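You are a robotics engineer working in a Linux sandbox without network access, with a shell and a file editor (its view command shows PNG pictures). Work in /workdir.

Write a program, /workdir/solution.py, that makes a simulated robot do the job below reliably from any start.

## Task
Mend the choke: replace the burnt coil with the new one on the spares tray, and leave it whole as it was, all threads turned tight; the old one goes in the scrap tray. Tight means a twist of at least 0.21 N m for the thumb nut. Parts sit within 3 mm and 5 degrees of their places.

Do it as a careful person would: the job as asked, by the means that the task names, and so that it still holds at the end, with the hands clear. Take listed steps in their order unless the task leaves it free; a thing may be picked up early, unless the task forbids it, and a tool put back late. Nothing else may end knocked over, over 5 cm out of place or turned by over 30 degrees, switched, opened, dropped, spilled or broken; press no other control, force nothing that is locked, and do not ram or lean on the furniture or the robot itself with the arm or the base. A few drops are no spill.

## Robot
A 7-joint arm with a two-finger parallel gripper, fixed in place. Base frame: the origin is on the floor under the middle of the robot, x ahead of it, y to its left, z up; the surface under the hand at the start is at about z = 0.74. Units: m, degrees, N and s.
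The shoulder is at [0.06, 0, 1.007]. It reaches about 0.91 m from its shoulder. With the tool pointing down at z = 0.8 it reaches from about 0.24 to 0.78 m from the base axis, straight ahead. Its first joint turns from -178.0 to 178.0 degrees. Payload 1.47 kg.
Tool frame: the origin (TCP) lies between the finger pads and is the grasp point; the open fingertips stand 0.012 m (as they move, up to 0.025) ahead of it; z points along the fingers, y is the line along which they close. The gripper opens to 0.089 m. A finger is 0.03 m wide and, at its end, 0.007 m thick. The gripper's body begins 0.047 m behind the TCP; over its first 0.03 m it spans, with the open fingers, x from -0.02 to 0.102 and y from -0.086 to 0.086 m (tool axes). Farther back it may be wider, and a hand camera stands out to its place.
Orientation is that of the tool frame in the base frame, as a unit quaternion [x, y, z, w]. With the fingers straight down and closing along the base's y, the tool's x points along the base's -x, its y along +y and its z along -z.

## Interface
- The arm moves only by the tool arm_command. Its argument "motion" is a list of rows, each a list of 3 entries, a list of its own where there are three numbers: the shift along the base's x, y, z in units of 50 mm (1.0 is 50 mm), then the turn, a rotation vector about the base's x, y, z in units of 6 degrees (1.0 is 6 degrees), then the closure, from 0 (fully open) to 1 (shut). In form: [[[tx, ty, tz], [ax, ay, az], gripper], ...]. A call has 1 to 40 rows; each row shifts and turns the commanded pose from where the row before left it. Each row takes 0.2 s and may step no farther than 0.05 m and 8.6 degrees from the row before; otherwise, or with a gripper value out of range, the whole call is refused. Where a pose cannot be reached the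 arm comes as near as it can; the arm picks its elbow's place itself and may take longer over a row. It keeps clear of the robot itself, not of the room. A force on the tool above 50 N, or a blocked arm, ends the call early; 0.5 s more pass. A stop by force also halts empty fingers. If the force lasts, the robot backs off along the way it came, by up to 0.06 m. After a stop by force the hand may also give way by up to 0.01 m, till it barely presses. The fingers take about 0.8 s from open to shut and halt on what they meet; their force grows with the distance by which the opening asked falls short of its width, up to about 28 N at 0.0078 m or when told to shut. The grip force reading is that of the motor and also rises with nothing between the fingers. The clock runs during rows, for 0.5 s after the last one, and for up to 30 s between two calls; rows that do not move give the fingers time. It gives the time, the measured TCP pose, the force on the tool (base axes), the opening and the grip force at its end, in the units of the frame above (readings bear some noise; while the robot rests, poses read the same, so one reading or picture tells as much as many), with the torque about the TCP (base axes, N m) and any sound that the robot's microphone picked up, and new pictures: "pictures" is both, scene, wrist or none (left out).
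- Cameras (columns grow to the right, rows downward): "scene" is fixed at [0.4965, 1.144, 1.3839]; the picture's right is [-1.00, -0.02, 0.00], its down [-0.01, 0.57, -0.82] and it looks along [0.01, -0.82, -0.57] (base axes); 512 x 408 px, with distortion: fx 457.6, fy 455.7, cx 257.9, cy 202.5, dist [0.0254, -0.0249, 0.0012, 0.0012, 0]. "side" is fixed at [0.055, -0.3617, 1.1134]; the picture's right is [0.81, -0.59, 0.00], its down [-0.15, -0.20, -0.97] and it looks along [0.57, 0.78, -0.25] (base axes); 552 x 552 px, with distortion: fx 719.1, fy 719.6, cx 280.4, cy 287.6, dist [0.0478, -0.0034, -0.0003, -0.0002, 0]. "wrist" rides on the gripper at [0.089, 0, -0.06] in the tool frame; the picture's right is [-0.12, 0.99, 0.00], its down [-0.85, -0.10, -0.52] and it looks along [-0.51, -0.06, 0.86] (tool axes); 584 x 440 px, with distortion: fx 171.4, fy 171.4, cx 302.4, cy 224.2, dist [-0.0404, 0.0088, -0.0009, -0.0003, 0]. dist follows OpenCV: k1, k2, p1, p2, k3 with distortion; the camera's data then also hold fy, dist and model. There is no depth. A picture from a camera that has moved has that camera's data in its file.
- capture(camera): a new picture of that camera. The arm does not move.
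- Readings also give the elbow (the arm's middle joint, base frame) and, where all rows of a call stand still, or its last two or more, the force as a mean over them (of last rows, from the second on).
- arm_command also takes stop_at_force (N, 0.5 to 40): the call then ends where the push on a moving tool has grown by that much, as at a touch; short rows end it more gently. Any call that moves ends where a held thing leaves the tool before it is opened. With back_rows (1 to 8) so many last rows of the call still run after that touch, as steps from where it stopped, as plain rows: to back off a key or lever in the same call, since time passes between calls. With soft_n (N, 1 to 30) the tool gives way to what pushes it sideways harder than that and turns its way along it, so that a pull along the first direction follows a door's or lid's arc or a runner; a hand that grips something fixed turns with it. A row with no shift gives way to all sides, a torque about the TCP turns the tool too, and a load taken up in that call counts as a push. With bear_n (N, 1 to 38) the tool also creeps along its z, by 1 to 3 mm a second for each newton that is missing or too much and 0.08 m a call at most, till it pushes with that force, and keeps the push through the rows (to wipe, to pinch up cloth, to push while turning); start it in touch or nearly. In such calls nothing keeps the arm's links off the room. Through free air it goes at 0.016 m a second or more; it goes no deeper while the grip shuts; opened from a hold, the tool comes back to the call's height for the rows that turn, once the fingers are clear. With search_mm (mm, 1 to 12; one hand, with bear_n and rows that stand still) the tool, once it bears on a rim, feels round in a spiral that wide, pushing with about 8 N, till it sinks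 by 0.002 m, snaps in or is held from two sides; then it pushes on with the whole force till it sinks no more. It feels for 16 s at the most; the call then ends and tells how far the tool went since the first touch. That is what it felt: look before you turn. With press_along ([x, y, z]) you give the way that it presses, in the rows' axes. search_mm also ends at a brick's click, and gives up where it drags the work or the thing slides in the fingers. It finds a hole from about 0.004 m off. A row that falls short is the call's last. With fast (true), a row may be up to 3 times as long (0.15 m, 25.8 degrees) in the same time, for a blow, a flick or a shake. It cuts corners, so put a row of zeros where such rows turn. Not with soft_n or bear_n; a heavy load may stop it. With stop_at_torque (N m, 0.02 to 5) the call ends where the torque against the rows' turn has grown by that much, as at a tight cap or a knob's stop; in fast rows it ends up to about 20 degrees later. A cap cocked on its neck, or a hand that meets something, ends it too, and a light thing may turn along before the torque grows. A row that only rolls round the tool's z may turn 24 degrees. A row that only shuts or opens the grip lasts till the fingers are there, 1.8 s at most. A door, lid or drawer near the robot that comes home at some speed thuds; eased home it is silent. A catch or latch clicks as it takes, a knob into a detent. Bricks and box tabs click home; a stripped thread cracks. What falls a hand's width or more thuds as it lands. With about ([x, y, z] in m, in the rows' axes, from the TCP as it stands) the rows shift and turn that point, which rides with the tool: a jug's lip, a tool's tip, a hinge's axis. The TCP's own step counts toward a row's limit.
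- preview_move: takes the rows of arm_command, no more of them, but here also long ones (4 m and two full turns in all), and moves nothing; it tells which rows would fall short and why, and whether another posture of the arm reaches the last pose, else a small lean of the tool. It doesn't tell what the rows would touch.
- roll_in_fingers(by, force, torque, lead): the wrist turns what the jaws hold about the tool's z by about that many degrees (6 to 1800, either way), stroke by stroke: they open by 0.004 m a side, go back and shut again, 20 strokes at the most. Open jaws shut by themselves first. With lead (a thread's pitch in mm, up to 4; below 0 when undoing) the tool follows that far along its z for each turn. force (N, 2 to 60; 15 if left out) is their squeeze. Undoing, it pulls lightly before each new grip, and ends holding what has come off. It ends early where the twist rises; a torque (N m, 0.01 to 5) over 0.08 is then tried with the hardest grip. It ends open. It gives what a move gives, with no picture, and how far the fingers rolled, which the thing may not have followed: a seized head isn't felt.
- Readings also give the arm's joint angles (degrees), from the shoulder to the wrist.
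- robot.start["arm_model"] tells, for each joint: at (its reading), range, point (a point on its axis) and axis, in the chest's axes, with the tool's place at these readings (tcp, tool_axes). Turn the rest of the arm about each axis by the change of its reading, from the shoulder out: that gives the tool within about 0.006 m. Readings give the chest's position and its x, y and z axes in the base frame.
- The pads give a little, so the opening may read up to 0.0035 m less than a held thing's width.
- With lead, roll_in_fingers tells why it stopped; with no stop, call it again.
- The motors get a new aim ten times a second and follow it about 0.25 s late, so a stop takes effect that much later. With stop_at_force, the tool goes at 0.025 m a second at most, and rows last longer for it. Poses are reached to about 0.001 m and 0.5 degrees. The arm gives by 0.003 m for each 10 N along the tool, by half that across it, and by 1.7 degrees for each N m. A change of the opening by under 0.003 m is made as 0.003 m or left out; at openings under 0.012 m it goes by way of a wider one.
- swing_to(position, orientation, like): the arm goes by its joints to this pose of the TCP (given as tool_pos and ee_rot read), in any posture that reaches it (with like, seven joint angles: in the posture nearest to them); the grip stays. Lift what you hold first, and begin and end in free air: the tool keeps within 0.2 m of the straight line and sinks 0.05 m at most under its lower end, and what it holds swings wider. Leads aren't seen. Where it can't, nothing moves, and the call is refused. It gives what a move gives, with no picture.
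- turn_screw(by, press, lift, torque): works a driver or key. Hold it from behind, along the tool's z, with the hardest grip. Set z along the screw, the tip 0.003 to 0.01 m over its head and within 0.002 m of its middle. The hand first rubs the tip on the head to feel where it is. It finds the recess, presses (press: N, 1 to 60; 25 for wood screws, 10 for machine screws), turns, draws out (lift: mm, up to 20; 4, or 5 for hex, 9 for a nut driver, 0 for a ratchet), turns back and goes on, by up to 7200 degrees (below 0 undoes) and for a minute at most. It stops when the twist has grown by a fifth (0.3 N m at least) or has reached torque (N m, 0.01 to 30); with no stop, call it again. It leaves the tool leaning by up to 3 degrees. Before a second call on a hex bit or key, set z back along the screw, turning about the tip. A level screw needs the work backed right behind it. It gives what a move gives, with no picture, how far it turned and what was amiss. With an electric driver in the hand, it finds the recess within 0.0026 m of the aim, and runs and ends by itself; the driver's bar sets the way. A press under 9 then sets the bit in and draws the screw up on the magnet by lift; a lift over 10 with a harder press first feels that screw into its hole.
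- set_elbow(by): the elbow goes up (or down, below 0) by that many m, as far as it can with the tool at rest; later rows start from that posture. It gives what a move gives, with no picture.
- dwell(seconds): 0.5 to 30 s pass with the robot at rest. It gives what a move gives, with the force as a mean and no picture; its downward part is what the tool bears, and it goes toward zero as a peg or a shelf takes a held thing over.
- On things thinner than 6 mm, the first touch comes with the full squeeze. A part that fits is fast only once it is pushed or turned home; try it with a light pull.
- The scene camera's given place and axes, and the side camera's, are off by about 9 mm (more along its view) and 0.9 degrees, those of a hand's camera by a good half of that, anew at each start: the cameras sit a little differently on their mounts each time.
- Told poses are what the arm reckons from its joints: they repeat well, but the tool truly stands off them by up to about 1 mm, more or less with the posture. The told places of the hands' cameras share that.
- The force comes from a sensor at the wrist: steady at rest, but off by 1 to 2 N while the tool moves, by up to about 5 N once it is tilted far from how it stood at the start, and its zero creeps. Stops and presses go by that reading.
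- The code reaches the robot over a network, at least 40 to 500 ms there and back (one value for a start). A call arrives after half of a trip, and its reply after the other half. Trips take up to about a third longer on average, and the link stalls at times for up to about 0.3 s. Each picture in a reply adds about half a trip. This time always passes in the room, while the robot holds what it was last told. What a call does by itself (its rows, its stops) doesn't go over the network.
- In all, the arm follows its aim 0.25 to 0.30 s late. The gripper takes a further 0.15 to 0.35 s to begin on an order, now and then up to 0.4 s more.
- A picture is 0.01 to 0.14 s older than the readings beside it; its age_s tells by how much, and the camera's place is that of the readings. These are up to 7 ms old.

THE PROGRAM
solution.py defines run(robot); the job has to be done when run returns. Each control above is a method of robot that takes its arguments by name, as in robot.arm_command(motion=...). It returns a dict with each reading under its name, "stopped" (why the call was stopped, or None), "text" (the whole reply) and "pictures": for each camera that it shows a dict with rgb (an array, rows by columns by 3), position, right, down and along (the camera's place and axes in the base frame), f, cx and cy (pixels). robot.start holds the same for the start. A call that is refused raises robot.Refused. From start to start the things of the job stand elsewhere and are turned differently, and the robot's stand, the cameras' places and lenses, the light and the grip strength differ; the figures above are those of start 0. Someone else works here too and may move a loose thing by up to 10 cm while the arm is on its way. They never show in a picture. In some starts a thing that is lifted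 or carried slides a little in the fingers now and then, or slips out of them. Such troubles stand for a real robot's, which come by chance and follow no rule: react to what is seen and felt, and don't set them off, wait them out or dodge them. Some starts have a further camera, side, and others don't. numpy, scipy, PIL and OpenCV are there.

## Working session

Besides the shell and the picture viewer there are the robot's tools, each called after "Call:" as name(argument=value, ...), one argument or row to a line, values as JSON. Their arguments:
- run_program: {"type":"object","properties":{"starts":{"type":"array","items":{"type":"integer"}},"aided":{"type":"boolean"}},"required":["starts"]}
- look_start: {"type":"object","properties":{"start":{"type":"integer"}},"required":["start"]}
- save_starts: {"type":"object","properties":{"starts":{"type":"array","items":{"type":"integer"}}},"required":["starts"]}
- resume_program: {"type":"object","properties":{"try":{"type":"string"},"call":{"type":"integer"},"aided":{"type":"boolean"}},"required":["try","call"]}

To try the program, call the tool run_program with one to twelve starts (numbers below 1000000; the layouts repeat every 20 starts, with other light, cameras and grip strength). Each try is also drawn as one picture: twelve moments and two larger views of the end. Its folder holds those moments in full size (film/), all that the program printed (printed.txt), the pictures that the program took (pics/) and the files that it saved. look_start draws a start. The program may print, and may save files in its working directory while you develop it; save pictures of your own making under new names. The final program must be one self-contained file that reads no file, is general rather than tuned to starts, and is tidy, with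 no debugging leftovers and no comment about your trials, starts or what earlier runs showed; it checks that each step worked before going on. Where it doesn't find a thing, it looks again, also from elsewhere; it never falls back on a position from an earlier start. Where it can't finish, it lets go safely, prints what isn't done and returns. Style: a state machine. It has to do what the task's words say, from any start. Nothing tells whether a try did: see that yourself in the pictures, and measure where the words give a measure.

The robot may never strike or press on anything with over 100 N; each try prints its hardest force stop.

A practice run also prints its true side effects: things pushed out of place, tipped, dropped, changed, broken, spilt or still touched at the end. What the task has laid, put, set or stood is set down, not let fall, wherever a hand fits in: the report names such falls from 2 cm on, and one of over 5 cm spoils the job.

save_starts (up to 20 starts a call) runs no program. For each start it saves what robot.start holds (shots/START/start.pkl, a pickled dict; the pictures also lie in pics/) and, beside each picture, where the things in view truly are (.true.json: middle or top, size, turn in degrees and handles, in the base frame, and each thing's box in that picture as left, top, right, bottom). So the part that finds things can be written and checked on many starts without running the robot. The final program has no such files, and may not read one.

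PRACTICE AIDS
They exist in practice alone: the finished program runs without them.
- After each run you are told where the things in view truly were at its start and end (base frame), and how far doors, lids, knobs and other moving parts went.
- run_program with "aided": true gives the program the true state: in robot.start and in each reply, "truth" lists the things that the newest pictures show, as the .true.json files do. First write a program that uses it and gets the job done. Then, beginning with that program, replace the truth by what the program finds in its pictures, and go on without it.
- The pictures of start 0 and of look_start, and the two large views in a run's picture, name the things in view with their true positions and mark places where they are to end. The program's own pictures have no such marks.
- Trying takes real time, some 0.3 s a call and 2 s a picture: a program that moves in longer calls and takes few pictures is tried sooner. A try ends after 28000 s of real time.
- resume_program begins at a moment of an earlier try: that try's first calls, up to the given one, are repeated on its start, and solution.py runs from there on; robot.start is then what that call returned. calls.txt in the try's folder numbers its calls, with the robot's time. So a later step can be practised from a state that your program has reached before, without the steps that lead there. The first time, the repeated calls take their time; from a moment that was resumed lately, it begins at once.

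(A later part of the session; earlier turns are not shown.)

```bash
cd /workdir && cat src/20_vision.py src/40_bench.py
```

```text
# ---------------------------------------------------------------- vision

def white_of(picture):
    """The colour in which this camera shows white things."""
    pixels = np.asarray(picture["rgb"], np.float32).reshape(-1, 3)
    pixels = pixels[pixels.max(axis=1) < 250]
    darkest = pixels.min(axis=1)
    return np.median(pixels[darkest >= np.percentile(darkest, 98)], axis=0)


class View:
    """A picture with its camera.

    mount corrects the camera's told place: a shift (mm) and a turn (degrees)
    in its own axes. blockers are bodies that may hide what is looked for.
    """

    def __init__(self, picture, white, mount=np.zeros(6), blockers=()):
        self.rgb = cv2.GaussianBlur(np.asarray(picture["rgb"], np.float32) / white, (0, 0), 0.7)
        self.colours = colour_maps(self.rgb)
        self.told_eye = np.asarray(picture["position"], float)
        self.told_axes = np.column_stack([picture[key] for key in ("right", "down", "along")])
        self.focus = np.array([picture["f"], picture.get("fy", picture["f"])])
        self.centre = np.array([picture["cx"], picture["cy"]])
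        self.distortion = picture.get("dist", np.zeros(5))
        self.mount = mount
        self.blockers = list(blockers)

    @property
    def eye(self):
        return self.told_eye + self.told_axes @ self.mount[:3] * MM

    def project(self, points, mount=None):
        """Pixels of the points; far outside the picture if they are out of the lens's field."""
        mount = self.mount if mount is None else mount
        seen = ((points - self.told_eye) @ self.told_axes - mount[:3] * MM) @ turn(mount[3:])
        depth = np.maximum(seen[..., 2], 1e-4)
        x, y = seen[..., 0] / depth, seen[..., 1] / depth
        k1, k2, p1, p2, k3 = self.distortion
        r2 = x * x + y * y
        radial = 1 + r2 * (k1 + r2 * (k2 + r2 * k3))
        bent = np.stack([x * radial + 2 * p1 * x * y + p2 * (r2 + 2 * x * x),
                         y * radial + 2 * p2 * x * y + p1 * (r2 + 2 * y * y)], axis=-1)
        return np.where((r2 < 4.0)[..., None], bent * self.focus + self.centre, -1000.0)

    def contains(self, pixels):
        rows, columns = self.rgb.shape[:2]
        return np.all((pixels > 2) & (pixels < (columns - 3, rows - 3)), axis=-1)

    def is_free(self, feet):
        """Whether a part could stand at these places without being well inside a blocker."""
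        room = [body.distance(feet + 0.0075 * UP) for body in self.blockers]
        return np.min(room + [np.ones(feet.shape[:-1])], axis=0) > -0.0045

    def unhidden(self, points, *bodies):
        """Which of the points are hidden neither by the bodies nor by a blocker."""
        hidden = np.zeros(len(points), bool)
        for body in (*bodies, *self.blockers):
            hidden |= body.hides(points, self.eye)
        return ~hidden

    def sees(self, points, *bodies):
        return self.contains(self.project(points)) & self.unhidden(points, *bodies)


def sample(image, pixels):
    """The image's values at a two-dimensional array of pixels."""
    return cv2.remap(image, pixels.astype(np.float32), None, cv2.INTER_LINEAR,
                     borderMode=cv2.BORDER_REPLICATE)


def colour_maps(rgb):
    """How much each pixel looks like each of the job's materials, from 0 to 1."""
    red, green, blue = np.moveaxis(rgb, 2, 0)
    brightest, darkest = rgb.max(axis=2) + 0.04, rgb.min(axis=2)
    coolness = (np.maximum(green, blue) - red) / brightest
    warmth = (np.minimum(red, green) - blue) / brightest
    yellow = (ramp(warmth, 0.15, 0.3)
              * ramp(red / (green + 0.01), 0.8, 0.95) * ramp(green / (red + 0.01), 0.62, 0.75))
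    is_red = ramp((red - np.maximum(green, blue)) / brightest, 0.33, 0.48)
    grey = (1 - ramp(coolness, 0.14, 0.3)) * (1 - yellow) * (1 - is_red)
    white = grey * ramp(darkest, 0.35, 0.62) * ramp(darkest / brightest, 0.6, 0.75)
    around = cv2.morphologyEx(brightest, cv2.MORPH_CLOSE, np.ones((31, 31), np.uint8))
    slope = length(np.dstack(np.gradient(np.sqrt(rgb + 0.05), axis=(0, 1))))
    maps = {
        "yellow": yellow,
        "brass": np.maximum(yellow, 0.9 * ramp(darkest + 1.5 * warmth, 0.87, 1.05)),
        "red": is_red,
        "copper": ramp((red - green) / brightest, 0.08, 0.2) * (1 - yellow),
        "white": white,
        "dull": grey * (1 - ramp(darkest, 0.4, 0.7)),
        "sooty": grey * (1 - ramp(darkest, 0.25, 0.45)),
        "ashen": grey * ramp(brightest, 0.22, 0.34) * (1 - ramp(darkest, 0.55, 0.85)),
        "steel": grey * (1 - ramp(slope, 0.008, 0.02)) * (1 - ramp(darkest, 0.75, 0.95)),
        "border": cv2.blur(cv2.dilate(ramp(slope, 0.006, 0.02), None), (3, 3)),
        "hole": ramp(1 - brightest / around, 0.2, 0.5),
        "bench": ramp(coolness, 0.02, 0.14),
        "blue": ramp(coolness, 0.03, 0.15) * ramp((blue - green) / brightest, 0.0, 0.15),
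        "deep blue": ramp(coolness, 0.4, 0.55) * ramp((blue - green) / brightest, 0.2, 0.33),
    }
    return {**maps, **{"not " + colour: 1 - share for colour, share in maps.items()}}


def colour_match(view, body, changes=np.zeros((1, 7))):
    """How well the picture's colours agree with the body, for each small change of it."""
    colours, samples = zip(*body.shape.patches)
    patch = np.repeat(np.arange(len(samples)), [len(s) for s in samples])
    points, normals = np.hsplit(np.vstack(samples), 2)
    points, normals = body.to_world(points), normals @ body.axes.T
    facing = ((view.eye - points) * normals).sum(axis=1) > 0.33 * length(view.eye - points)
    visible = facing & view.unhidden(points, body)
    arms, by = points[visible] - body.position, changes[:, None]
    arms = (arms + np.cross(np.radians(by[..., 3:6]), arms)) * (1 + by[..., 6:] / 100)
    pixels = view.project(body.position + by[..., :3] * MM + arms)
    agreement = np.full((len(colours), len(changes)), 0.5)
    for index, colour in enumerate(colours):
        own = pixels[:, patch[visible] == index]
        if own.shape[1] >= 3:
            values = sample(view.colours[colour], own)
            agreement[index] = np.where(view.contains(own), values, 0.4).mean(axis=1)
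    return np.exp(np.log(0.05 + 0.95 * agreement).mean(axis=0))


def search(view, body, radius, step, yaw_range=180.0):
    """The body at those places of its own height where the picture's colours match it."""
    colour, samples = body.shape.patches[0]
    anchor = samples[:, :3].mean(axis=0)
    grid = square_grid(at_height(body.position, body.to_world(anchor)[2]), radius + 0.04, step)
    pixels = view.project(grid)
    seen = sample(view.colours[colour], pixels) * view.contains(pixels)
    spread = 1 + 2 * round(length(samples[:, :3] - anchor).max() * MM / step)
    spots = grid[ndimage.uniform_filter(seen, spread) > 0.25]
    spots = spots[view.is_free(spots - anchor[2] * body.scale * MM * UP)]
    cell_size = 0.3 * (view.eye[2] - body.position[2])
    cells = np.unique(np.round(spots / cell_size), axis=0, return_inverse=True)[1].ravel()
    yaw_range = min(yaw_range, body.shape.symmetry / 2)
    found = []
    for cell in np.unique(cells):
        middle = spots[cells == cell].mean(axis=0)
        shifts = np.pad((spots[cells == cell] - middle) / MM, ((0, 0), (0, 4)))
        for yaw in np.linspace(-yaw_range, yaw_range, 1 + 2 * round(yaw_range / 10)):
            trial = replace(body, axes=turn_z(yaw) @ body.axes)
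            trial = replace(trial, position=trial.position + middle - trial.to_world(anchor))
            scores = colour_match(view, trial, shifts)
            found.append(replace(trial.changed(shifts[scores.argmax()]), score=scores.max()))
    return best_apart([trial for trial in found
                       if trial.score > 0.35 and length(trial.position - body.position) < radius])


def best_of(found):
    """The body with the best score, or None if there is none."""
    return max(filter(None, found), key=lambda body: body.score, default=None)


def best_apart(found, gap=0.02, count=8):
    """The best of the bodies that differ by the gap, or much in their yaws."""
    def differ(one, other):
        turned = wrap(one.yaw - other.yaw, one.shape.symmetry or 1)
        return length(one.position - other.position) > gap or abs(turned) > 25

    kept = []
    for body in sorted(found, key=lambda body: -body.score):
        if len(kept) < count and all(differ(body, other) for other in kept):
            kept.append(body)
    return kept


def refine(views, body, freedom):
    """Moves the body to where its colours match best."""
    draws = np.random.default_rng(0).normal(size=(200, 7)) * freedom
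    for share in (0.6, 0.4, 0.3, 0.2):
        scores = sum(colour_match(view, body, share * draws) for view in views)
        body = body.changed(share * draws[np.argsort(-scores)[:8]].mean(axis=0))
    return body


def spot(views, body, radius, step=0.007):
    """The body at its likeliest place in pictures taken from afar, or None."""
    found = []
    for view in views:
        for trial in search(view, body, radius, step):
            trial = refine(views, trial, (2 * step / MM, 2 * step / MM, 0, 0, 0, 6, 3))
            scores = [colour_match(other, trial)[0] for other in views]
            if max(scores) > 0.6:
                found.append(replace(trial, score=np.mean(scores)))
    return best_of(found)


@dataclass
class Matches:
    """Edge samples of a body, each with the picture's edge that was found beside it."""
    view: View
    points: np.ndarray
    pixels: np.ndarray
    normals: np.ndarray
    contrasts: np.ndarray
    weights: np.ndarray

    def misses(self, body, mount=None):
        pixels = self.view.project(body.to_world(self.points), mount)
        return ((pixels - self.pixels) * self.normals).sum(axis=1)


def match_edges(view, body, reach):
    """Looks across each visible edge of the body, up to reach pixels, for a step in colour."""
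    edges = np.vstack([body.shape.edges, body.shape.loose_edges])
    firm = np.arange(len(edges)) < len(body.shape.edges)
    trust = np.where(firm, 1.0, min(1.0, 0.03 * reach ** 2))
    visible = view.sees(body.to_world(edges[:, :3]), body)
    edges, trust = edges[visible], trust[visible]
    pixels = view.project(body.to_world(edges[:, :3]))
    if not len(edges):
        return Matches(view, edges[:, :3], pixels, pixels, trust, trust)
    tangents = view.project(body.to_world(edges[:, :3] + 0.1 * edges[:, 3:])) - pixels
    tangents /= length(tangents)[:, None] + 1e-12
    normals = tangents[:, ::-1] * (1, -1)
    offsets = np.arange(-reach - 1, reach + 1.01, 0.5)
    across = pixels[:, None] + offsets[:, None] * normals[:, None]
    strips = [sample(view.rgb, across + k * tangents[:, None]) for k in (-1, 0, 1)]
    profile = np.sqrt(np.mean(strips, axis=0) + 0.05)
    slope = length(profile[:, 2:] - profile[:, :-2])
    before, here, after = slope[:, :-2], slope[:, 1:-1], slope[:, 2:]
    offsets = offsets[2:-2]
    appeal = np.sqrt(here) * (here >= before) * (here > after) * np.exp(-(offsets / reach) ** 2)
    best = np.arange(len(edges)), appeal.argmax(axis=1)
    bend = np.minimum(before[best] - 2 * here[best] + after[best], -1e-6)
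    offset = offsets[best[1]] + np.clip(0.25 * (before[best] - after[best]) / bend, -0.5, 0.5)
    contrasts = here[best] * (appeal[best] > 0)
    return Matches(view, edges[:, :3], pixels + offset[:, None] * normals, normals,
                   contrasts, trust * ramp(contrasts, 0.006, 0.028))


def least_squares(misses, weights, start, freedom, tolerance):
    """Robust Gauss-Newton; freedom is how far each value may be expected to lie from zero."""
    values, freedom = np.array(start, float), np.array(freedom, float)
    free = np.flatnonzero(freedom)
    for _ in range(4):
        now = misses(values)
        slopes = np.column_stack([(misses(values + 0.01 * np.eye(len(values))[i]) - now) / 0.01
                                  for i in free])
        weighted = slopes.T * (weights / (1 + (now / tolerance) ** 2) ** 2)
        prior = 1 / freedom[free] ** 2
        values[free] -= np.linalg.solve(weighted @ slopes + np.diag(prior),
                                        weighted @ now + prior * values[free])
    return values


def fit(views, body, freedom, reaches=(5, 4, 3, 2, 2)):
    """Moves the body until its edges lie on those in the pictures."""
    change = np.zeros(7)
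    for reach in reaches:
        matches = [match_edges(view, body.changed(change), reach) for view in views]
        change = least_squares(
            lambda by: np.concatenate([m.misses(body.changed(by)) for m in matches]),
            np.concatenate([m.weights for m in matches]), change, freedom, 0.6 * reach)
    return body.changed(change)


def edge_support(view, body):
    """The share of the body's visible edges that the picture bears out; most have to be visible."""
    matches = match_edges(view, body, 2)
    facing = ~body.hides(body.to_world(body.shape.edges[:, :3]), view.eye)
    borne_out = (np.abs(matches.misses(body)) < 1.2) * ramp(matches.contrasts, 0.007, 0.02)
    return borne_out.sum() / max(len(borne_out), 0.7 * facing.sum())


def locate(view, bodies, radius, freedom, yaw_range=180.0, least_support=0.65):
    """The one of the bodies that the picture shows best within radius of its place, or None."""
    found = []
    for body in bodies:
        matches = search(view, body, radius, 0.003, yaw_range)
        for guess in [body] + [refine([view], match, freedom) for match in matches]:
            trial = fit([view], guess, freedom)
            colours, edges = colour_match(view, trial)[0], edge_support(view, trial)
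            foot = at_height(trial.position, body.position[2])
            plausible = (100 * abs(trial.scale / body.scale - 1) < 4 + freedom[6]
                         and length(trial.position - foot) < 0.025 and trial.axes[2, 2] > 0.85
                         and (guess is body or view.is_free(foot)))
            if plausible and colours > 0.55 and edges > least_support:
                found.append(replace(trial, score=colours * edges))
    return best_of(found)


def calibrate(sightings, yoke_top=None):
    """The choke and the camera's mount from (view, body) pairs taken from all sides.

    yoke_top is the height at which the yoke was felt, if it has been.
    """
    first = sightings[0][1]
    matches = [match_edges(view, body, 2) for view, body in sightings]

    def choke_of(values):
        body = first.changed(values[:7])
        rise = 0.0 if yoke_top is None else yoke_top - body.to_world((0, 0, NUT_SEAT))[2]
        return replace(body, position=body.position + rise * UP)

    freedom = (30, 30, 30, 0, 0, 10, 10) + (4, 4, 4, 0.3, 0.3, 0.3)
    values = np.zeros(13)
    for tolerance in (40, 10, 3, 1, 1, 1):
        values = least_squares(
            lambda v: np.concatenate([m.misses(choke_of(v), v[7:]) for m in matches]),
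            np.concatenate([m.weights for m in matches]), values, freedom, tolerance)
        for view, _ in sightings:
            view.mount = values[7:]
        if tolerance <= 3:
            matches = [match_edges(view, choke_of(values), 2) for view, _ in sightings]
    return choke_of(values), values[7:]


def bench_top(views, things):
    """The stretch of the bench from its front edge to the things on it, as a tall box."""
    feet = np.vstack([thing.outline for thing in things])
    middle, radius, step = np.mean([thing.position for thing in things], axis=0), 0.7, 0.005
    grid = square_grid(middle, radius, step)
    plans = []
    for view in views:
        plan = np.log(sample(view.rgb, view.project(grid)) + 0.08)
        plan[~view.sees(grid.reshape(-1, 3)).reshape(grid.shape[:2])] = np.nan
        plans.append(plan)
    edges = []
    for angle in np.arange(0.0, 360.0, 0.5):
        axes = turn_z(angle)
        low, high = ((feet - middle) @ axes).min(axis=0), ((feet - middle) @ axes).max(axis=0)
        depths = np.arange(high[0] - 0.02, -middle @ axes[:, 0] - 0.1, step)
        if len(depths) < 10:
            continue
        lines = np.stack(np.meshgrid(depths, np.linspace(low[1], high[1], 40)), axis=-1)
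        cells = (lines @ axes[:2, :2].T + radius) / step
        tones = np.vstack([sample(plan, cells[..., ::-1]) for plan in plans])
        jumps = ramp(length(tones[:, 2:] - tones[:, :-2]), 0.1, 0.3)
        scores = np.nansum(jumps, axis=0) / (np.isfinite(jumps).sum(axis=0) + 20)
        edges.append((scores.max(), angle, low, (depths[scores.argmax() + 1], high[1], 0.0)))
    score, angle, low, high = max(edges, key=lambda edge: edge[0], default=(0, 0, 0, 0))
    if score < 0.45:
        return None
    half = (high - low) / 2 / MM
    return Body(Shape([box(half[0], half[1], -500, 500)]),
                middle + turn_z(angle) @ (low + high) / 2, turn_z(angle))


# ---------------------------------------------------------------- what is known of the bench

LOOKING_HEIGHT = 0.165


@dataclass(eq=False)
class Part:
    """A part of the choke, with its measures in the choke's mm."""
    name: str
    postures: tuple        # the ways in which it can lie, upright first
    leg: float
    seat: float            # height of its foot in the finished choke
    mouth: float           # height of its foot where it is threaded on
    mounted: bool = True
    excess: float = 0.0    # how far above its seat it was last felt, in metres
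    body: Body = None      # where it lies while it is not mounted
    failed_headings: list = field(default_factory=list)


def grip_pose(body, heading, tilt=0.0, along=0.0):
    """The pose in which the fingertips close squarely on the body, along mm from its middle."""
    unit, pinch, angle = body.scale * MM, 0.01, np.radians(tilt)
    height = body.shape.grip + (0.015 * abs(np.sin(angle)) + pinch * np.cos(angle)) / unit
    lean = -np.degrees(np.arcsin(body.axes[:, 2] @ turn_z(heading)[:, 1]))
    pose = Pose(body.to_world((along, 0, height)), heading, tilt, lean * is_propped(body))
    behind = tip_ahead(body.shape.width * unit) - pinch
    return replace(pose, position=pose.position - behind * pose.axes[:, 2])


def is_propped(body):
    return body.axes[2, 2] < np.cos(np.radians(10))


def width_of(body):
    return body.shape.width * body.scale * MM


class Bench:
    """The things on the bench as they were last seen, and the poses that follow from them."""

    def __init__(self):
        self.nuts = [Part("thumb nut", NUT, leg, NUT_SEAT, STUD_TOP) for leg in LEGS]
        self.yoke = Part("yoke", YOKE, 0.0, YOKE_SEAT, STUD_TOP)
        self.burnt = Part("burnt coil", BURNT_COIL, BURNT_LEG, COIL_SEAT, YOKE_SEAT)
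        self.spare = Part("new coil", GOOD_COIL, BURNT_LEG, COIL_SEAT, YOKE_SEAT, mounted=False)
        self.parts = [*self.nuts, self.yoke, self.burnt, self.spare,
                      Part("good coil", GOOD_COIL, GOOD_LEG, COIL_SEAT, YOKE_SEAT)]
        self.core = Body(CORE, at_height(SHOULDER, ROUGH_BENCH_HEIGHT))
        self.scrap_tray = self.spares_tray = self.leaflet = self.top = None

    @property
    def height(self):
        return self.core.position[2]

    @property
    def choke(self):
        mounted = [(p.postures[0], p.leg, p.seat) for p in self.parts if p.mounted]
        return replace(self.core, shape=choke_shape(mounted))

    def on_leg(self, part, height):
        """The part on its leg, with its foot at that height of the choke."""
        return replace(self.core, shape=part.postures[0],
                       position=self.core.to_world((part.leg, 0, height)))

    def grip_on_leg(self, part, height):
        body = self.on_leg(part, height)
        return grip_pose(body, upright_pose(body.position, body.yaw).heading)

    def obstacles(self, but, least_width=0.0):
        loose = [p.body for p in self.parts
                 if not p.mounted and p is not but and p.postures[0].width >= least_width]
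        return [self.choke, self.scrap_tray, self.spares_tray, self.leaflet, *loose]

    def blockers(self, part):
        """The obstacles that can hide the part, and slabs that blot out what is off the bench."""
        half_x, half_y = self.top.shape.solids[0, 3:5]
        slabs = Shape([box(400, 1000, 0, 15, x=side * (half_x + 400)) for side in (-1, 1)]
                      + [box(1000, 400, 0, 15, y=side * (half_y + 480)) for side in (-1, 1)])
        return self.obstacles(part, part.postures[0].width) + [replace(self.top, shape=slabs)]

    def confined(self, pose):
        """The pose, shifted so that it is neither beside nor behind the known stretch of bench."""
        if not self.top:
            return pose
        half = self.top.shape.solids[0, 3:6]
        inside = np.clip(self.top.to_local(pose.position), -half, half * (np.inf, 1, 1))
        return replace(pose, position=self.top.to_world(inside))

    def passing_height(self, pose):
        """The height at which the empty hand passes the pose, over the choke and the leaflet."""
        pose = replace(pose, position=at_height(pose.position, self.height + LOOKING_HEIGHT))
        while self.leaflet and pose.clearance(WIDEST, [self.leaflet]) < 0.01:
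            pose = pose.moved(up=0.02)
        return pose.position[2]

    def in_tray(self, body, tray):
        return np.abs(tray.to_local(body.outline)[:, :2]).max() < tray.shape.solids[0, 3]

    def level_under(self, part, body):
        """The height of the level floor under the body; None if it may rest on another thing."""
        if is_propped(body):
            return None
        if self.in_tray(body, self.scrap_tray) or self.in_tray(body, self.spares_tray):
            return self.height + TRAY_FLOOR * MM
        feet = np.linspace(body.position, body.outline, 4) * (1, 1, 0) + self.height * UP
        free = all(other.distance(feet).min() > MM for other in self.obstacles(part))
        return self.height if free else None

    def is_parked(self, part):
        """Whether the part stands upright and free on the bench."""
        return (not part.mounted and part.body.shape is part.postures[0]
                and self.level_under(part, part.body) == self.height)

    def ways_to_lie(self, part, *places):
        return [Body(posture, place, scale=self.core.scale)
                for posture in part.postures for place in places]

    def grip_on(self, part):
        """The handiest grip on the loose part that is in reach, has room and has not failed yet.

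        It is given as grip_pose's heading, tilt and along.
        """
        body, grips = part.body, {}
        best_tilt = min(0.0, MAX_TILT - body.shape.righting[0])
        sides = range(0, 360, part.postures[0].symmetry or body.shape.symmetry // 2 or 45)
        for side, skew, tilt, along in product(sides, range(-24, 25, 8), range(-15, 61, 5),
                                               (0, -24, 24) if part is self.yoke else (0,)):
            pose = grip_pose(body, body.yaw + side + skew, tilt, along)
            misfit = abs(wrap(side + skew, body.shape.symmetry or 1))
            failures = sum(abs(wrap(pose.heading - old, 180)) < 20 for old in part.failed_headings)
            cost = abs(tilt - best_tilt) + 2 * misfit + abs(along) / 2 + abs(pose.roll) / 40
            grips[pose] = cost + 60 * failures, along
        pose = self.roomiest(part, [(cost, pose) for pose, (cost, _) in grips.items()], 0.003)
        return pose.heading, pose.tilt, grips[pose][1]

    def close_lookout(self, part, heading, tilt):
        """A pose just over the grip, if possible one in which the fingers don't hide the part."""
        poses = [(up + ahead - slant, grip_pose(part.body, heading, slant).moved(up, ahead))
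                 for slant in (max(tilt, 0), tilt)
                 for up in (0.05, 0.09, 0.13) for ahead in (-0.025, 0)]
        return self.roomiest(part, poses, 0.003)

    def free_spots(self, part):
        """(cost, place) pairs at which the part can be parked."""
        spots = square_grid(self.core.position, 0.36, 0.02).reshape(-1, 3)
        room = np.min([-0.7 * self.top.distance(spots)]
                      + [body.distance(spots) for body in self.obstacles(part)], axis=0)
        costs = length(spots - self.core.position) - 4 * np.minimum(room, 0.1)
        usable = (room > 0.04) & (np.abs(length((spots - SHOULDER)[:, :2]) - 0.51) < 0.15)
        return zip(costs[usable], spots[usable])

    def roomiest(self, part, poses, enough):
        """The cheapest of the (cost, pose) pairs with enough room on the way down, or else most."""
        obstacles, opening, cramped = self.obstacles(part), width_of(part.body) + GAPE, []
        poses = [(cost, pose) for cost, pose in poses if pose.reachable]
        for _, pose in sorted(poses, key=lambda item: item[0]):
            room = min(pose.moved(up).clearance(opening, obstacles) for up in (0.0, 0.04, 0.08))
            if room > enough:
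                return pose
            cramped.append((room, pose))
        room, pose = max(cramped, key=lambda item: item[0], default=(-1.0, None))
        if room < -0.012:
            raise Trouble(f"there is no room for the hand at the {part.name}")
        return pose
```

```bash
cd /workdir && cat src/50_skills.py
```

```text
# ---------------------------------------------------------------- skills

# How far a sighting may differ from what is known: x, y, z (mm), turns (degrees), size (per cent).
UNMEASURED = (6, 6, 0, 0, 0, 8, 10)
MEASURED = (4, 4, 0, 0, 0, 6, 0)
LEVEL = (4, 4, 0, 0, 0, 8, 2)
TUMBLED = (4, 4, 5, 5, 5, 8, 0)

SURE = 0.66  # the score from which the sighting of a loose part needs no second opinion

# Where to look from, in turn, for a thing: the hand's extra height, its roll and its advance.
LOOKOUTS = ((0.0, 0, 0.0), (0.09, 0, 0.0), (0.0, 50, 0.0), (0.11, -100, 0.0), (0.11, 100, 0.0),
            (0.11, 0, 0.12), (0.11, -90, 0.15), (0.11, 0, -0.12), (0.11, 90, 0.15))

# Where to feel, in turn, for a leg or a stud: mm ahead and to the left of where it was seen.
FEELERS = sorted(product(np.arange(-4.5, 5, 1.5), (0, -1.3, 1.3)),
                 key=lambda by: np.hypot(by[0], 2 * by[1]))

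PITCH = 1.25 * MM
STROKE = 2 * MAX_ROLL
MAX_STROKES = 15
TIGHT, AIMED_TWIST = 0.21, 0.32
SEATED = 2.5 * MM


class Hand:
    """The things that the robot can do with a part."""

    def __init__(self, arm, bench):
        self.arm, self.bench = arm, bench
        self.held = None   # the part between the fingers
        self.hold = None   # its body in the tool frame

    def load_at(self, pose):
        """The held part's body with the tool at the pose."""
        return replace(self.hold, position=pose.position + pose.axes @ self.hold.position,
                       axes=pose.axes @ self.hold.axes)

    def lowest(self, pose):
        """The least height at which the hand passes the pose; a load is carried low."""
        bench = self.bench
        if not self.held:
            return bench.passing_height(pose)
        load, obstacles = self.load_at(pose), bench.obstacles(self.held)
        edges, foot = load.to_world(load.shape.edges[:, :3]), load.outline[:, 2].min()
        for level in np.linspace(bench.height + 0.04, bench.choke.outline[:, 2].max() + 0.013, 10):
            rise = level - foot
            room = [body.distance(edges + rise * UP).min() for body in obstacles]
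            if min(*room, pose.moved(up=rise).clearance(self.arm.opening, obstacles)) > 0.02:
                break
        return pose.position[2] + rise

    def go_over(self, pose):
        self.arm.travel(pose, self.lowest)

    # Looking

    def look_over(self, pose, rise=0.0, roll=0.0, advance=0.0):
        """A picture of what lies at the pose, from where the hand does not hide it."""
        roll = np.clip(pose.roll + roll, -135, 135)
        for tilt in (0, 15, 30, 45):
            lookout = (pose_with_roll(pose.position, roll / 4 if tilt else roll, tilt)
                       .moved(ahead=advance - 0.05 - 0.1 * np.sin(np.radians(tilt)))
                       .raised_to(self.bench.height + LOOKING_HEIGHT + rise))
            if lookout.stretch < MAX_STRETCH + 0.03:
                break
        self.go_over(self.bench.confined(lookout))
        return self.arm.look()

    def look_round(self, body, find, sure):
        """The best sighting from the lookouts round the body, or the first one that is sure."""
        across = upright_pose(body.position, body.yaw + 90, min(body.shape.symmetry, 180) or 1)
        best = None
        for lookout in LOOKOUTS:
            best = best_of([best, find(self.look_over(across, *lookout), body)])
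            if best and best.score > sure:
                break
        return best

    def track(self, name, body, *finders, sure=0.0):
        """Sights the body where it was last, and goes after it if it has been moved."""
        for find in finders:
            last = body
            for _ in range(4):
                found = self.look_round(last, find, sure)
                if not found:
                    break
                if length(found.position - last.position) < 0.02:
                    return found
                last = found
        raise Trouble(f"the {name} is not to be found")

    def sight_choke(self, freedom=MEASURED):
        """Finds the choke with the parts that should be on it."""
        def find(view, choke):
            return (locate(view, [choke], 0.02, freedom, yaw_range=10)
                    or locate(view, [choke], 0.15, freedom, least_support=0.57))

        self.bench.core = self.track("choke", self.bench.choke, find)

    def sight_scrap_tray(self):
        self.bench.scrap_tray = self.track("scrap tray", self.bench.scrap_tray,
                                           lambda view, tray: spot([view], tray, 0.15))

    def sight(self, part):
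        """Finds the loose part as it was left, or else however it lies on the bench or choke."""
        bench = self.bench

        def find_on_bench(view, body):
            view.blockers += bench.blockers(part)
            unmoved = locate(view, [body], 0.02, LEVEL, yaw_range=10)
            if unmoved and unmoved.score > SURE:
                return unmoved
            tumbled = bench.ways_to_lie(part, at_height(body.position, bench.height))
            return best_of([unmoved, locate(view, tumbled, 0.3, TUMBLED)])

        def find_on_choke(view, _):
            view.blockers += bench.blockers(part)
            ledges = [bench.core.to_world((0, 0, z)) for z in (COIL_SEAT, YOKE_SEAT, NUT_SEAT)]
            return locate(view, bench.ways_to_lie(part, *ledges), 0.07, TUMBLED)

        part.body = self.track(part.name, part.body, find_on_bench, find_on_choke, sure=SURE)

    def sight_closely(self, part):
        """Brings the open hand close over the loose part, sees how it lies and gives the grip."""
        arm, bench = self.arm, self.bench
        for _ in range(4):
            heading, tilt, along = bench.grip_on(part)
            near = bench.close_lookout(part, heading, tilt)
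            self.go_over(near)
            arm.open(width_of(part.body) + GAPE)
            arm.approach(near)
            view = arm.look()
            view.blockers += bench.blockers(part)
            place, level = part.body.position, bench.level_under(part, part.body)
            on_floor = bench.ways_to_lie(part, at_height(place, level)) if level else []
            body = (locate(view, on_floor, 0.015, LEVEL)
                    or locate(view, [part.body, *bench.ways_to_lie(part, place)], 0.015, TUMBLED))
            if not body:
                self.sight(part)
                continue
            as_expected, part.body = body.shape is part.body.shape, body
            if as_expected:
                skew = wrap(body.yaw - heading, body.shape.symmetry or 1)
                return grip_pose(body, heading + skew * (abs(skew) < 4), tilt, along)
        raise Trouble(f"the {part.name} is not to be made out")

    # Feeling

    def feel_top(self, part, above=0.005, below=0.004):
        """How far above its place the fingertips meet the mounted part's top, or None."""
        arm, seated = self.arm, self.bench.on_leg(part, part.seat)
        opening = width_of(seated) - 0.009
        touch = self.bench.grip_on_leg(part, part.seat)
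        touch = touch.raised_to(seated.outline[:, 2].max() + tip_ahead(opening))
        height = touch.position[2]
        self.go_over(touch.moved(up=above + 0.03))
        arm.open(opening)
        arm.tare()
        if arm.ease(height + above, 4.0, 4 * MM) and arm.ease(height - below, 3.0, 0.8 * MM):
            return None
        return arm.position[2] - height

    def check_seat(self, part):
        """Feels whether the part is on its leg, and how far down."""
        excess = self.feel_top(part)
        part.mounted, part.excess = excess is not None, excess or 0.0

    def is_held_sideways(self):
        """Whether the held part meets resistance both ahead and behind."""
        middle = self.arm.pose
        return all(self.arm.move(middle.moved(ahead=side * 0.004), 0.5 * MM, stop_at_force=2.5)
                   for side in (1, -1))

    # Taking and leaving

    def shut_on(self, part, body):
        self.arm.shut()
        if abs(self.arm.opening - width_of(body)) > 0.0045:
            raise Trouble(f"the fingers did not shut squarely on the {part.name}")

    def grasp(self, part):
        """Sights the part, on the choke or loose, and shuts the fingers on it."""
        arm, bench = self.arm, self.bench
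        if part.mounted:
            self.sight_choke()
            height = part.seat + part.excess / MM
            part.body, grip = bench.on_leg(part, height), bench.grip_on_leg(part, height)
            arm.open(width_of(part.body) + GAPE)
            self.go_over(grip)
        else:
            self.sight(part)
            grip = self.sight_closely(part)
            part.failed_headings.append(grip.heading)
        arm.approach(grip, 0.7 * MM)
        arm.tare()
        self.shut_on(part, part.body)
        self.held, part.failed_headings = part, []
        centred = (part.body.position - arm.position) @ arm.axes * (1, 0, 1)
        squared = Pose(arm.position, 0, arm.pose.tilt).axes.T
        self.hold = Body(part.body.shape, centred, squared, bench.core.scale)

    def release(self):
        """Lets go of the part where it is, and draws the hand back."""
        arm, part, pose = self.arm, self.held, self.arm.pose
        load = self.load_at(pose)
        posture = load.shape if load.axes[2, 2] > 0.9 else part.postures[0]
        part.body = Body(posture, at_height(load.outline.mean(axis=0), self.bench.height),
                         turn_z(pose.heading), load.scale)
        self.held = None
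        arm.open(width_of(load) + 0.009)
        arm.move(replace(pose, position=pose.position - 0.04 * pose.axes[:, 2]), 0.01)

    def draw_off(self, force, step=3 * MM):
        """Pulls the held part off the choke; tells whether it came."""
        part = self.held
        clear = self.bench.grip_on_leg(part, STUD_TOP + 8).position[2]
        part.mounted = not self.arm.ease(max(clear, self.arm.position[2]), force, step)
        return not part.mounted

    def standing_on(self, pose):
        """The pose, shifted so that the held part stands where the TCP was."""
        outline = self.load_at(pose).outline
        foot = at_height(outline.mean(axis=0), outline[:, 2].min())
        return replace(pose, position=2 * pose.position - foot)

    def set_down(self, pose):
        """Lowers the held part until it stands, lets go of it and sees that it is there."""
        arm, part = self.arm, self.held
        self.go_over(pose)
        arm.move(pose.moved(up=0.012), 5 * MM, stop_at_force=5)
        arm.tare()
        for force in (3.0, 12.0):
            stands = not arm.ease(pose.position[2] - 0.015, force)
            if stands and arm.position[2] < pose.position[2] + 0.015:
                self.release()
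                self.sight(part)
                return
        raise Trouble(f"the {part.name} did not come to stand")

    def park(self):
        """Sets the held part on a free spot; one that lies is tipped towards upright on the way."""
        tilt, (more, lean) = self.arm.pose.tilt, self.hold.shape.righting
        tilt = min(tilt + more, MAX_TILT) if tilt + more < MAX_TILT + 17 else tilt
        handiest = 0.0 if lean or abs(tilt) > 2 else np.clip(self.arm.roll, -135, 135)
        poses = [(cost + abs(roll - handiest) * (1 + more / 20) / 2000,
                  self.standing_on(pose_with_roll(place, roll, tilt, sideways)))
                 for cost, place in self.bench.free_spots(self.held)
                 for roll in {handiest, 0, -40, 40, -80, 80} for sideways in {-lean, lean}]
        self.set_down(self.bench.roomiest(self.held, poses, 0.03))

    def thread_on(self):
        """Feels for the held part's leg or stud and lowers it over that as far as it goes."""
        arm, bench, part = self.arm, self.bench, self.held
        mouth = bench.grip_on_leg(part, part.mouth)
        mouth = self.standing_on(replace(mouth, position=bench.on_leg(part, part.mouth).position))
        bottom = mouth.position[2] - (part.mouth - part.seat + 8) * MM
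        start = mouth.moved(up=0.01)
        self.go_over(start)
        for ahead, left in FEELERS:
            arm.approach(start.moved(0, ahead * MM, left * MM), 0.4 * MM)
            arm.tare()
            if arm.ease(bottom):
                break
            sunk = mouth.position[2] - arm.position[2]
            if self.is_held_sideways() if part in bench.nuts else sunk > 0.015:
                part.mounted, part.excess = True, 0.0
                return
            arm.move(arm.pose.raised_to(start.position[2]))
        raise Trouble(f"the {part.name} did not go on")

    # Turning

    def regrip(self, position, roll):
        """Takes the nut anew with the hand rolled back."""
        arm = self.arm
        arm.open(width_of(self.hold) + 0.011)
        arm.spin(arm.roll - roll)
        arm.move(pose_with_roll(position, roll))
        arm.idle_force, arm.idle_twist = arm.force, arm.twist
        self.shut_on(self.held, self.hold)

    def unscrew(self):
        """Turns the held nut until a light pull takes it off its stud."""
        nut, lead = self.held, PITCH * STROKE / 360
        for _ in range(MAX_STROKES):
            self.regrip(self.bench.grip_on_leg(nut, nut.seat).position + nut.excess * UP, MAX_ROLL)
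            self.arm.spin(STROKE, lead)
            nut.excess = min(nut.excess + lead, 0.01)
            if nut.excess > 0.0055 and self.draw_off(4.0, 1.2 * MM):
                return
        raise Trouble("the thumb nut does not come off")

    def screw_down(self):
        """Runs the held nut down its stud until it is tight."""
        nut, lead = self.held, PITCH * STROKE / 360
        for _ in range(MAX_STROKES):
            self.regrip(self.bench.grip_on_leg(nut, nut.seat).position + lead * UP, -MAX_ROLL)
            if self.arm.spin(-STROKE, -lead, 10.0, stop_at_torque=0.15) and self.tighten():
                return
        raise Trouble("the thumb nut does not get tight")

    def tighten(self):
        """Turns on in small steps and reads the twist at rest; tells whether the nut is tight.

        Two readings have to bear it out. The fingers may slip before the aimed twist is reached.
        """
        arm, twists = self.arm, [0.0, 0.0]
        while len(twists) < 25 and twists[-2] < AIMED_TWIST:
            if arm.roll > MAX_ROLL:
                return False
            arm.send(arm.rows(rotvec=-4 * UP) + arm.rows() * 2)
            twists = sorted(twists + [arm.twist - arm.idle_twist])
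        return twists[-2] > 1.15 * TIGHT
```

```bash
cd /workdir && cat src/60_job.py; cat dev/log.py dev/quiet.py
```

```text
# ---------------------------------------------------------------- the job

class State(Enum):
    """The steps of the job in their order, and after DONE the two ways out of trouble."""
    FIND_CHOKE = auto()
    MEASURE_CHOKE = auto()
    MAP_BENCH = auto()
    REMOVE_NUTS = auto()
    REMOVE_YOKE = auto()
    SCRAP_BURNT_COIL = auto()
    FIT_NEW_COIL = auto()
    FIT_YOKE = auto()
    FIT_NUTS = auto()
    INSPECT = auto()
    DONE = auto()
    RECOVER = auto()
    GIVE_UP = auto()


SWEEPS = ((-35, 0, 25), (55, -65), (-95, 85), (120, -130))
MAX_SETBACKS = 8


class Job:
    """The state machine: each state has a method of its name that gives the next state."""

    def __init__(self, robot):
        self.robot = robot
        self.arm, self.bench = Arm(robot), Bench()
        self.hand = Hand(self.arm, self.bench)
        self.overviews = []
        self.sweeps = iter(SWEEPS)
        self.direction = bearing(self.arm.position - SHOULDER)
        self.step = State.FIND_CHOKE
        self.setbacks, self.fitted = [], []

    def run(self):
        """Goes from state to state; a step that fails is begun anew, up to a limit."""
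        state = self.step
        while state is not State.DONE:
            if state.value < State.DONE.value:
                self.step = state
            try:
                state = getattr(self, state.name.lower())()
            except (Trouble, self.robot.Refused) as trouble:
                print(f"{self.step.name}: {trouble}")
                self.setbacks.append(self.step)
                hopeless = self.setbacks.count(self.step) >= MAX_SETBACKS
                state = State.GIVE_UP if hopeless else State.RECOVER

    def recover(self):
        """Empties the hand, so that the step can begin anew."""
        arm, bench, hand, part = self.arm, self.bench, self.hand, self.hand.held
        if not part:
            arm.open(arm.opening + 0.01)
        elif part.mounted or not arm.gripped_width:
            at_leg = length((arm.position - bench.on_leg(part, 0).position)[:2]) < 0.05
            hand.release()
            if at_leg:
                hand.check_seat(part)
        else:
            hand.draw_off(12.0)
            hand.park()
        hand.go_over(arm.pose)
        return self.step

    def give_up(self):
        """Puts down what is held, clears the hand and tells what is left to do."""
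        with suppress(Trouble, self.robot.Refused):
            if self.hand.held:
                self.arm.ease(self.bench.height)
                self.hand.release()
        with suppress(Trouble, self.robot.Refused):
            self.arm.open()
            self.withdraw()
        left = [step.name for step in State if self.step.value <= step.value < State.DONE.value]
        print("Not done: " + ", ".join(left))
        return State.DONE

    def withdraw(self):
        self.arm.travel(pose_with_roll(self.arm.position, 0), lambda _: self.bench.height + 0.3)

    def sweep(self):
        """Adds pictures of the bench, each time from farther to the sides."""
        angles = next(self.sweeps, None)
        if angles is None:
            self.overviews, self.sweeps = [], iter(SWEEPS)
            raise Trouble("not all things of the job are to be seen")
        for angle in angles:
            position = SHOULDER + turn_z(self.direction + angle) @ (0.48, 0, 0.07)
            self.arm.travel(pose_with_roll(position, 0, 30), lambda _: SHOULDER[2])
            self.overviews.append(self.arm.look())

    def spot_on_bench(self, body, radius, step=0.007):
        """Looks round until the body is spotted."""
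        while not (found := spot(self.overviews, body, radius, step)):
            self.sweep()
        return found

    def find_choke(self):
        """Looks for the choke with the hand's camera, first where the scene camera shows it."""
        bench, scene = self.bench, self.robot.start["pictures"]["scene"]
        if guess := best_of(search(View(scene, white_of(scene)), bench.choke, 0.95, 0.006)):
            self.direction = bearing(guess.position - SHOULDER)
        bench.core = self.spot_on_bench(bench.choke, 0.95)
        return State.MEASURE_CHOKE

    def measure_choke(self):
        """Finds the choke's size, the bench's height and how the camera sits."""
        arm, bench, hand = self.arm, self.bench, self.hand
        arm.open()
        bench.core = Body(CORE, at_height(bench.core.position, ROUGH_BENCH_HEIGHT), bench.core.axes)
        hand.sight_choke(UNMEASURED)
        choke, sightings = bench.choke, []
        for roll, up, ahead, left in ((-60, 0.24, -0.04, 0.06), (-135, 0.175, -0.035, -0.05),
                                      (-45, 0.175, -0.07, 0.0), (-45, 0.175, -0.015, -0.04),
                                      (45, 0.175, -0.035, 0.05), (135, 0.175, -0.035, 0.0)):
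            hand.go_over(pose_with_roll(choke.position, roll).moved(up, ahead, left))
            view = arm.look()
            if seen := locate(view, [choke], 0.02, UNMEASURED, yaw_range=10):
                sightings.append((view, seen))
        if len(sightings) < 4:
            raise Trouble("the choke was not seen from all sides")
        bench.core, arm.mount = calibrate(sightings)
        excess = hand.feel_top(bench.yoke, 0.022, 0.022)
        if excess is None:
            raise Trouble("the yoke is not felt where it was seen")
        bench.core, arm.mount = calibrate([(view, bench.core) for view, _ in sightings],
                                          bench.core.to_world((0, 0, NUT_SEAT))[2] + excess)
        return State.MAP_BENCH

    def map_bench(self):
        """Finds the trays, the spare, the leaflet and the bench's edge."""
        bench = self.bench
        self.hand.go_over(self.arm.pose)
        for view in self.overviews:
            view.mount = self.arm.mount
        bench.scrap_tray = self.spot_on_bench(Body(SCRAP_TRAY, bench.core.position), 0.7)
        bench.spares_tray = self.spot_on_bench(Body(SPARES_TRAY, bench.core.position), 0.6)
        bench.leaflet = self.spot_on_bench(Body(LEAFLET, bench.core.position), 0.6, 0.012)
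        spare = Body(GOOD_COIL[0], bench.spares_tray.to_world((0, 0, TRAY_FLOOR)),
                     scale=bench.core.scale)
        spare = spot(self.overviews, spare, 0.08, 0.004) or spare
        bench.spare.body = replace(spare, scale=bench.core.scale)
        things = [bench.core, bench.scrap_tray, bench.spares_tray, bench.leaflet]
        while not (top := bench_top(self.overviews, things)):
            self.sweep()
        bench.top = top
        return State.REMOVE_NUTS

    def take_off(self, part):
        """Takes the part from the choke, or from where it has fallen."""
        hand = self.hand
        hand.grasp(part)
        if part.mounted and part in self.bench.nuts:
            hand.unscrew()
        elif part.mounted and not hand.draw_off(12.0):
            raise Trouble(f"the {part.name} does not come off")

    def lay_aside(self, part):
        """Handles the part until it stands upright on a free spot."""
        for _ in range(6):
            if self.bench.is_parked(part):
                return
            self.take_off(part)
            self.hand.park()
        raise Trouble(f"the {part.name} does not stand upright")

    def remove_nuts(self):
        for nut in self.bench.nuts:
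            self.lay_aside(nut)
        return State.REMOVE_YOKE

    def remove_yoke(self):
        self.lay_aside(self.bench.yoke)
        return State.SCRAP_BURNT_COIL

    def is_scrapped(self):
        """Whether the burnt coil, where it was last seen, is inside the scrap tray."""
        self.hand.sight_scrap_tray()
        return self.bench.in_tray(self.bench.burnt.body, self.bench.scrap_tray)

    def scrap_burnt_coil(self):
        """Stands the burnt coil in the middle of the scrap tray."""
        bench, hand = self.bench, self.hand
        hand.sight_scrap_tray()
        self.take_off(bench.burnt)
        middle = bench.scrap_tray.to_world((0, 0, TRAY_FLOOR))
        hand.set_down(hand.standing_on(upright_pose(middle, bench.scrap_tray.yaw, 90)))
        if not self.is_scrapped():
            raise Trouble("the burnt coil is not in the scrap tray")
        return State.FIT_NEW_COIL

    def take_squarely(self, part):
        """Takes the part, upright and with an upright hand; it is moved first if need be."""
        bench, hand = self.bench, self.hand
        for _ in range(6):
            was_loose = not part.mounted
            hand.sight_choke()
            self.take_off(part)
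            if was_loose and bench.is_parked(part) and abs(self.arm.pose.tilt) < 2:
                return
            hand.park()
        raise Trouble(f"the {part.name} is not to be taken squarely")

    def fit(self, part):
        """Puts the part on the choke, turns it tight if it is a nut, and feels that it is home."""
        if part in self.fitted:
            return
        hand, is_nut = self.hand, part in self.bench.nuts
        if part.mounted and part.excess < SEATED:
            hand.grasp(part)
        else:
            self.take_squarely(part)
            hand.thread_on()
        if is_nut:
            hand.screw_down()
        hand.release()
        hand.check_seat(part)
        if not part.mounted or part.excess > SEATED:
            raise Trouble(f"the {part.name} is not down on its seat")
        self.fitted.append(part)

    def fit_new_coil(self):
        self.fit(self.bench.spare)
        return State.FIT_YOKE

    def fit_yoke(self):
        self.fit(self.bench.yoke)
        return State.FIT_NUTS

    def fit_nuts(self):
        for nut in self.bench.nuts:
            self.fit(nut)
        return State.INSPECT

    def inspect(self):
        """Sees that the burnt coil is still in its tray and that the choke is whole."""
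        self.hand.sight(self.bench.burnt)
        if not self.is_scrapped():
            return State.SCRAP_BURNT_COIL
        self.hand.sight_choke()
        self.withdraw()
        print("The choke is mended.")
        return State.DONE


def run(robot):
    Job(robot).run()


# ------------------------------------------------ DEV ONLY
import pickle as _pk, time as _time, traceback as _tb, sys as _sys
np.set_printoptions(precision=4, suppress=True, linewidth=220)
def _plain(b): return None if b is None else (b.position, b.axes, b.scale)
def _name(b):
    if b is None: return None
    for n in ('NUT', 'YOKE', 'GOOD_COIL', 'BURNT_COIL'):
        if b.shape in globals()[n]: return f'{n}[{globals()[n].index(b.shape)}]'
    return 'CHOKE'
class _Rec:
    def __init__(s, robot):
        s._r = robot; s.Refused = robot.Refused; s.start = robot.start; s.n = 0; s.job = None
        s.last = robot.start; s.log = [s.strip(dict(robot.start, tag='start', n=0))]; s.f = open('trace.txt', 'w')
    def strip(s, d):
        d['pictures'] = {c: {k: v for k, v in p.items() if k != 'rgb'} for c, p in d['pictures'].items()}; return d
    def say(s, *a): s.f.write(' '.join(map(str, a)) + '\n'); s.f.flush()
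    def where(s):
        f = _sys._getframe(2); names = []
        while f and f.f_code.co_name != 'run':
            if f.f_code.co_name[0] != '<' and f.f_code.co_name != 'send': names.append(f.f_code.co_name)
            f = f.f_back
        return '/'.join(names[::-1])
    def __getattr__(s, name):
        f = getattr(s._r, name)
        def g(**k):
            o = f(**k); s.n += 1; tag = s.where()
            if 'tool_pos' in o:
                s.last = o
                R = Rotation.from_quat(o['ee_rot']).as_matrix()
                kk = ','.join(f'{a[-6:]}={b}' for a, b in k.items() if a not in ('motion', 'position', 'like', 'orientation'))
                s.say(f"#{s.n} t{o['clock']} {tag} {len(k.get('motion', []))} {kk} p{o['tool_pos']} h{wrap(bearing(R[:, 1]) + 90):.1f} t{np.degrees(np.arcsin(R[2, 0])):.1f},{np.degrees(np.arcsin(R[2, 1])):.1f} j{o['joint angles'][6]:.0f} F{np.round(o.get('mean force', o['wrist_force']),1).tolist()} M{o['moment'][2]} w{o['grip_width']} g{o['gripper_force']:.0f} {str(o['stopped'] or '').replace('the force on the tool changed','FORCE;').split(';')[0][8:70]}".replace(', ', ','), *[f'{a}={o[a]}' for a in o if 'sound' in a or 'heard' in a or 'since' in a or 'short' in a])
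            if o.get('pictures'):
                d = {a: s.last[a] for a in ('tool_pos', 'ee_rot', 'grip_width', 'clock', 'joint angles')}
                d.update(o); d['tag'] = tag; d['n'] = s.n; j = s.job
                d.update(mount=j.arm.mount, core=_plain(j.bench.core), parts=[(p.mounted, _plain(p.body)) for p in j.bench.parts],
                         held=j.hand.held and j.bench.parts.index(j.hand.held), hold=_plain(j.hand.hold), holdname=_name(j.hand.hold), names=[_name(p.body) for p in j.bench.parts],
                         others=[_plain(b) for b in (j.bench.scrap_tray, j.bench.spares_tray, j.bench.leaflet)])
                s.say(f'#{s.n} PICTURE {len(s.log)} {tag}'); s.log.append(s.strip(d))
            return o
        return g
    def save(s): _pk.dump(s.log, open('log.pkl', 'wb'))
_QUIET = False; _JOB = [None]
def _wrap(robot): return robot
def run(robot):
    global locate, calibrate, print
    robot = _Rec(_wrap(robot)); _locate, _calibrate, _print = locate, calibrate, __builtins__['print'] if isinstance(__builtins__, dict) else __builtins__.print
    def print(*a): robot.say('!!', *a); _QUIET and 'Not done' not in a[0] and 'mended' not in a[0] or _print(robot.n, *a)
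    def locate(view, bodies, radius, *a, **k):
        if not bodies: return None
        t = _time.process_time(); b = _locate(view, bodies, radius, *a, **k); body = bodies[0]
        robot.log[-1].setdefault('found', []).append(([(_name(x), _plain(x)) for x in bodies], radius, a, _name(b), _plain(b)))
        robot.say(f'    locate {_name(b or body)} r{radius}', 'NONE' if b is None else f'{b.position} yaw {b.yaw:.1f} sc {b.scale:.3f} moved {((b.position - body.position) * 1000).round(1)} col {colour_match(view, b)[0]:.2f} edge {edge_support(view, b):.2f}', f'{_time.process_time() - t:.1f}s')
        return b
    def calibrate(*a):
        b, m = _calibrate(*a); robot.say(f'    calibrate {b.position} yaw {b.yaw:.1f} sc {b.scale:.3f} mount {m.round(2)}'); return b, m
    try:
        robot.job = _JOB[0] = Job(robot); robot.job.run()
    except Exception: _print(_tb.format_exc()[-80:]); robot.say(_tb.format_exc())
    finally: robot.save()
_QUIET = True
```

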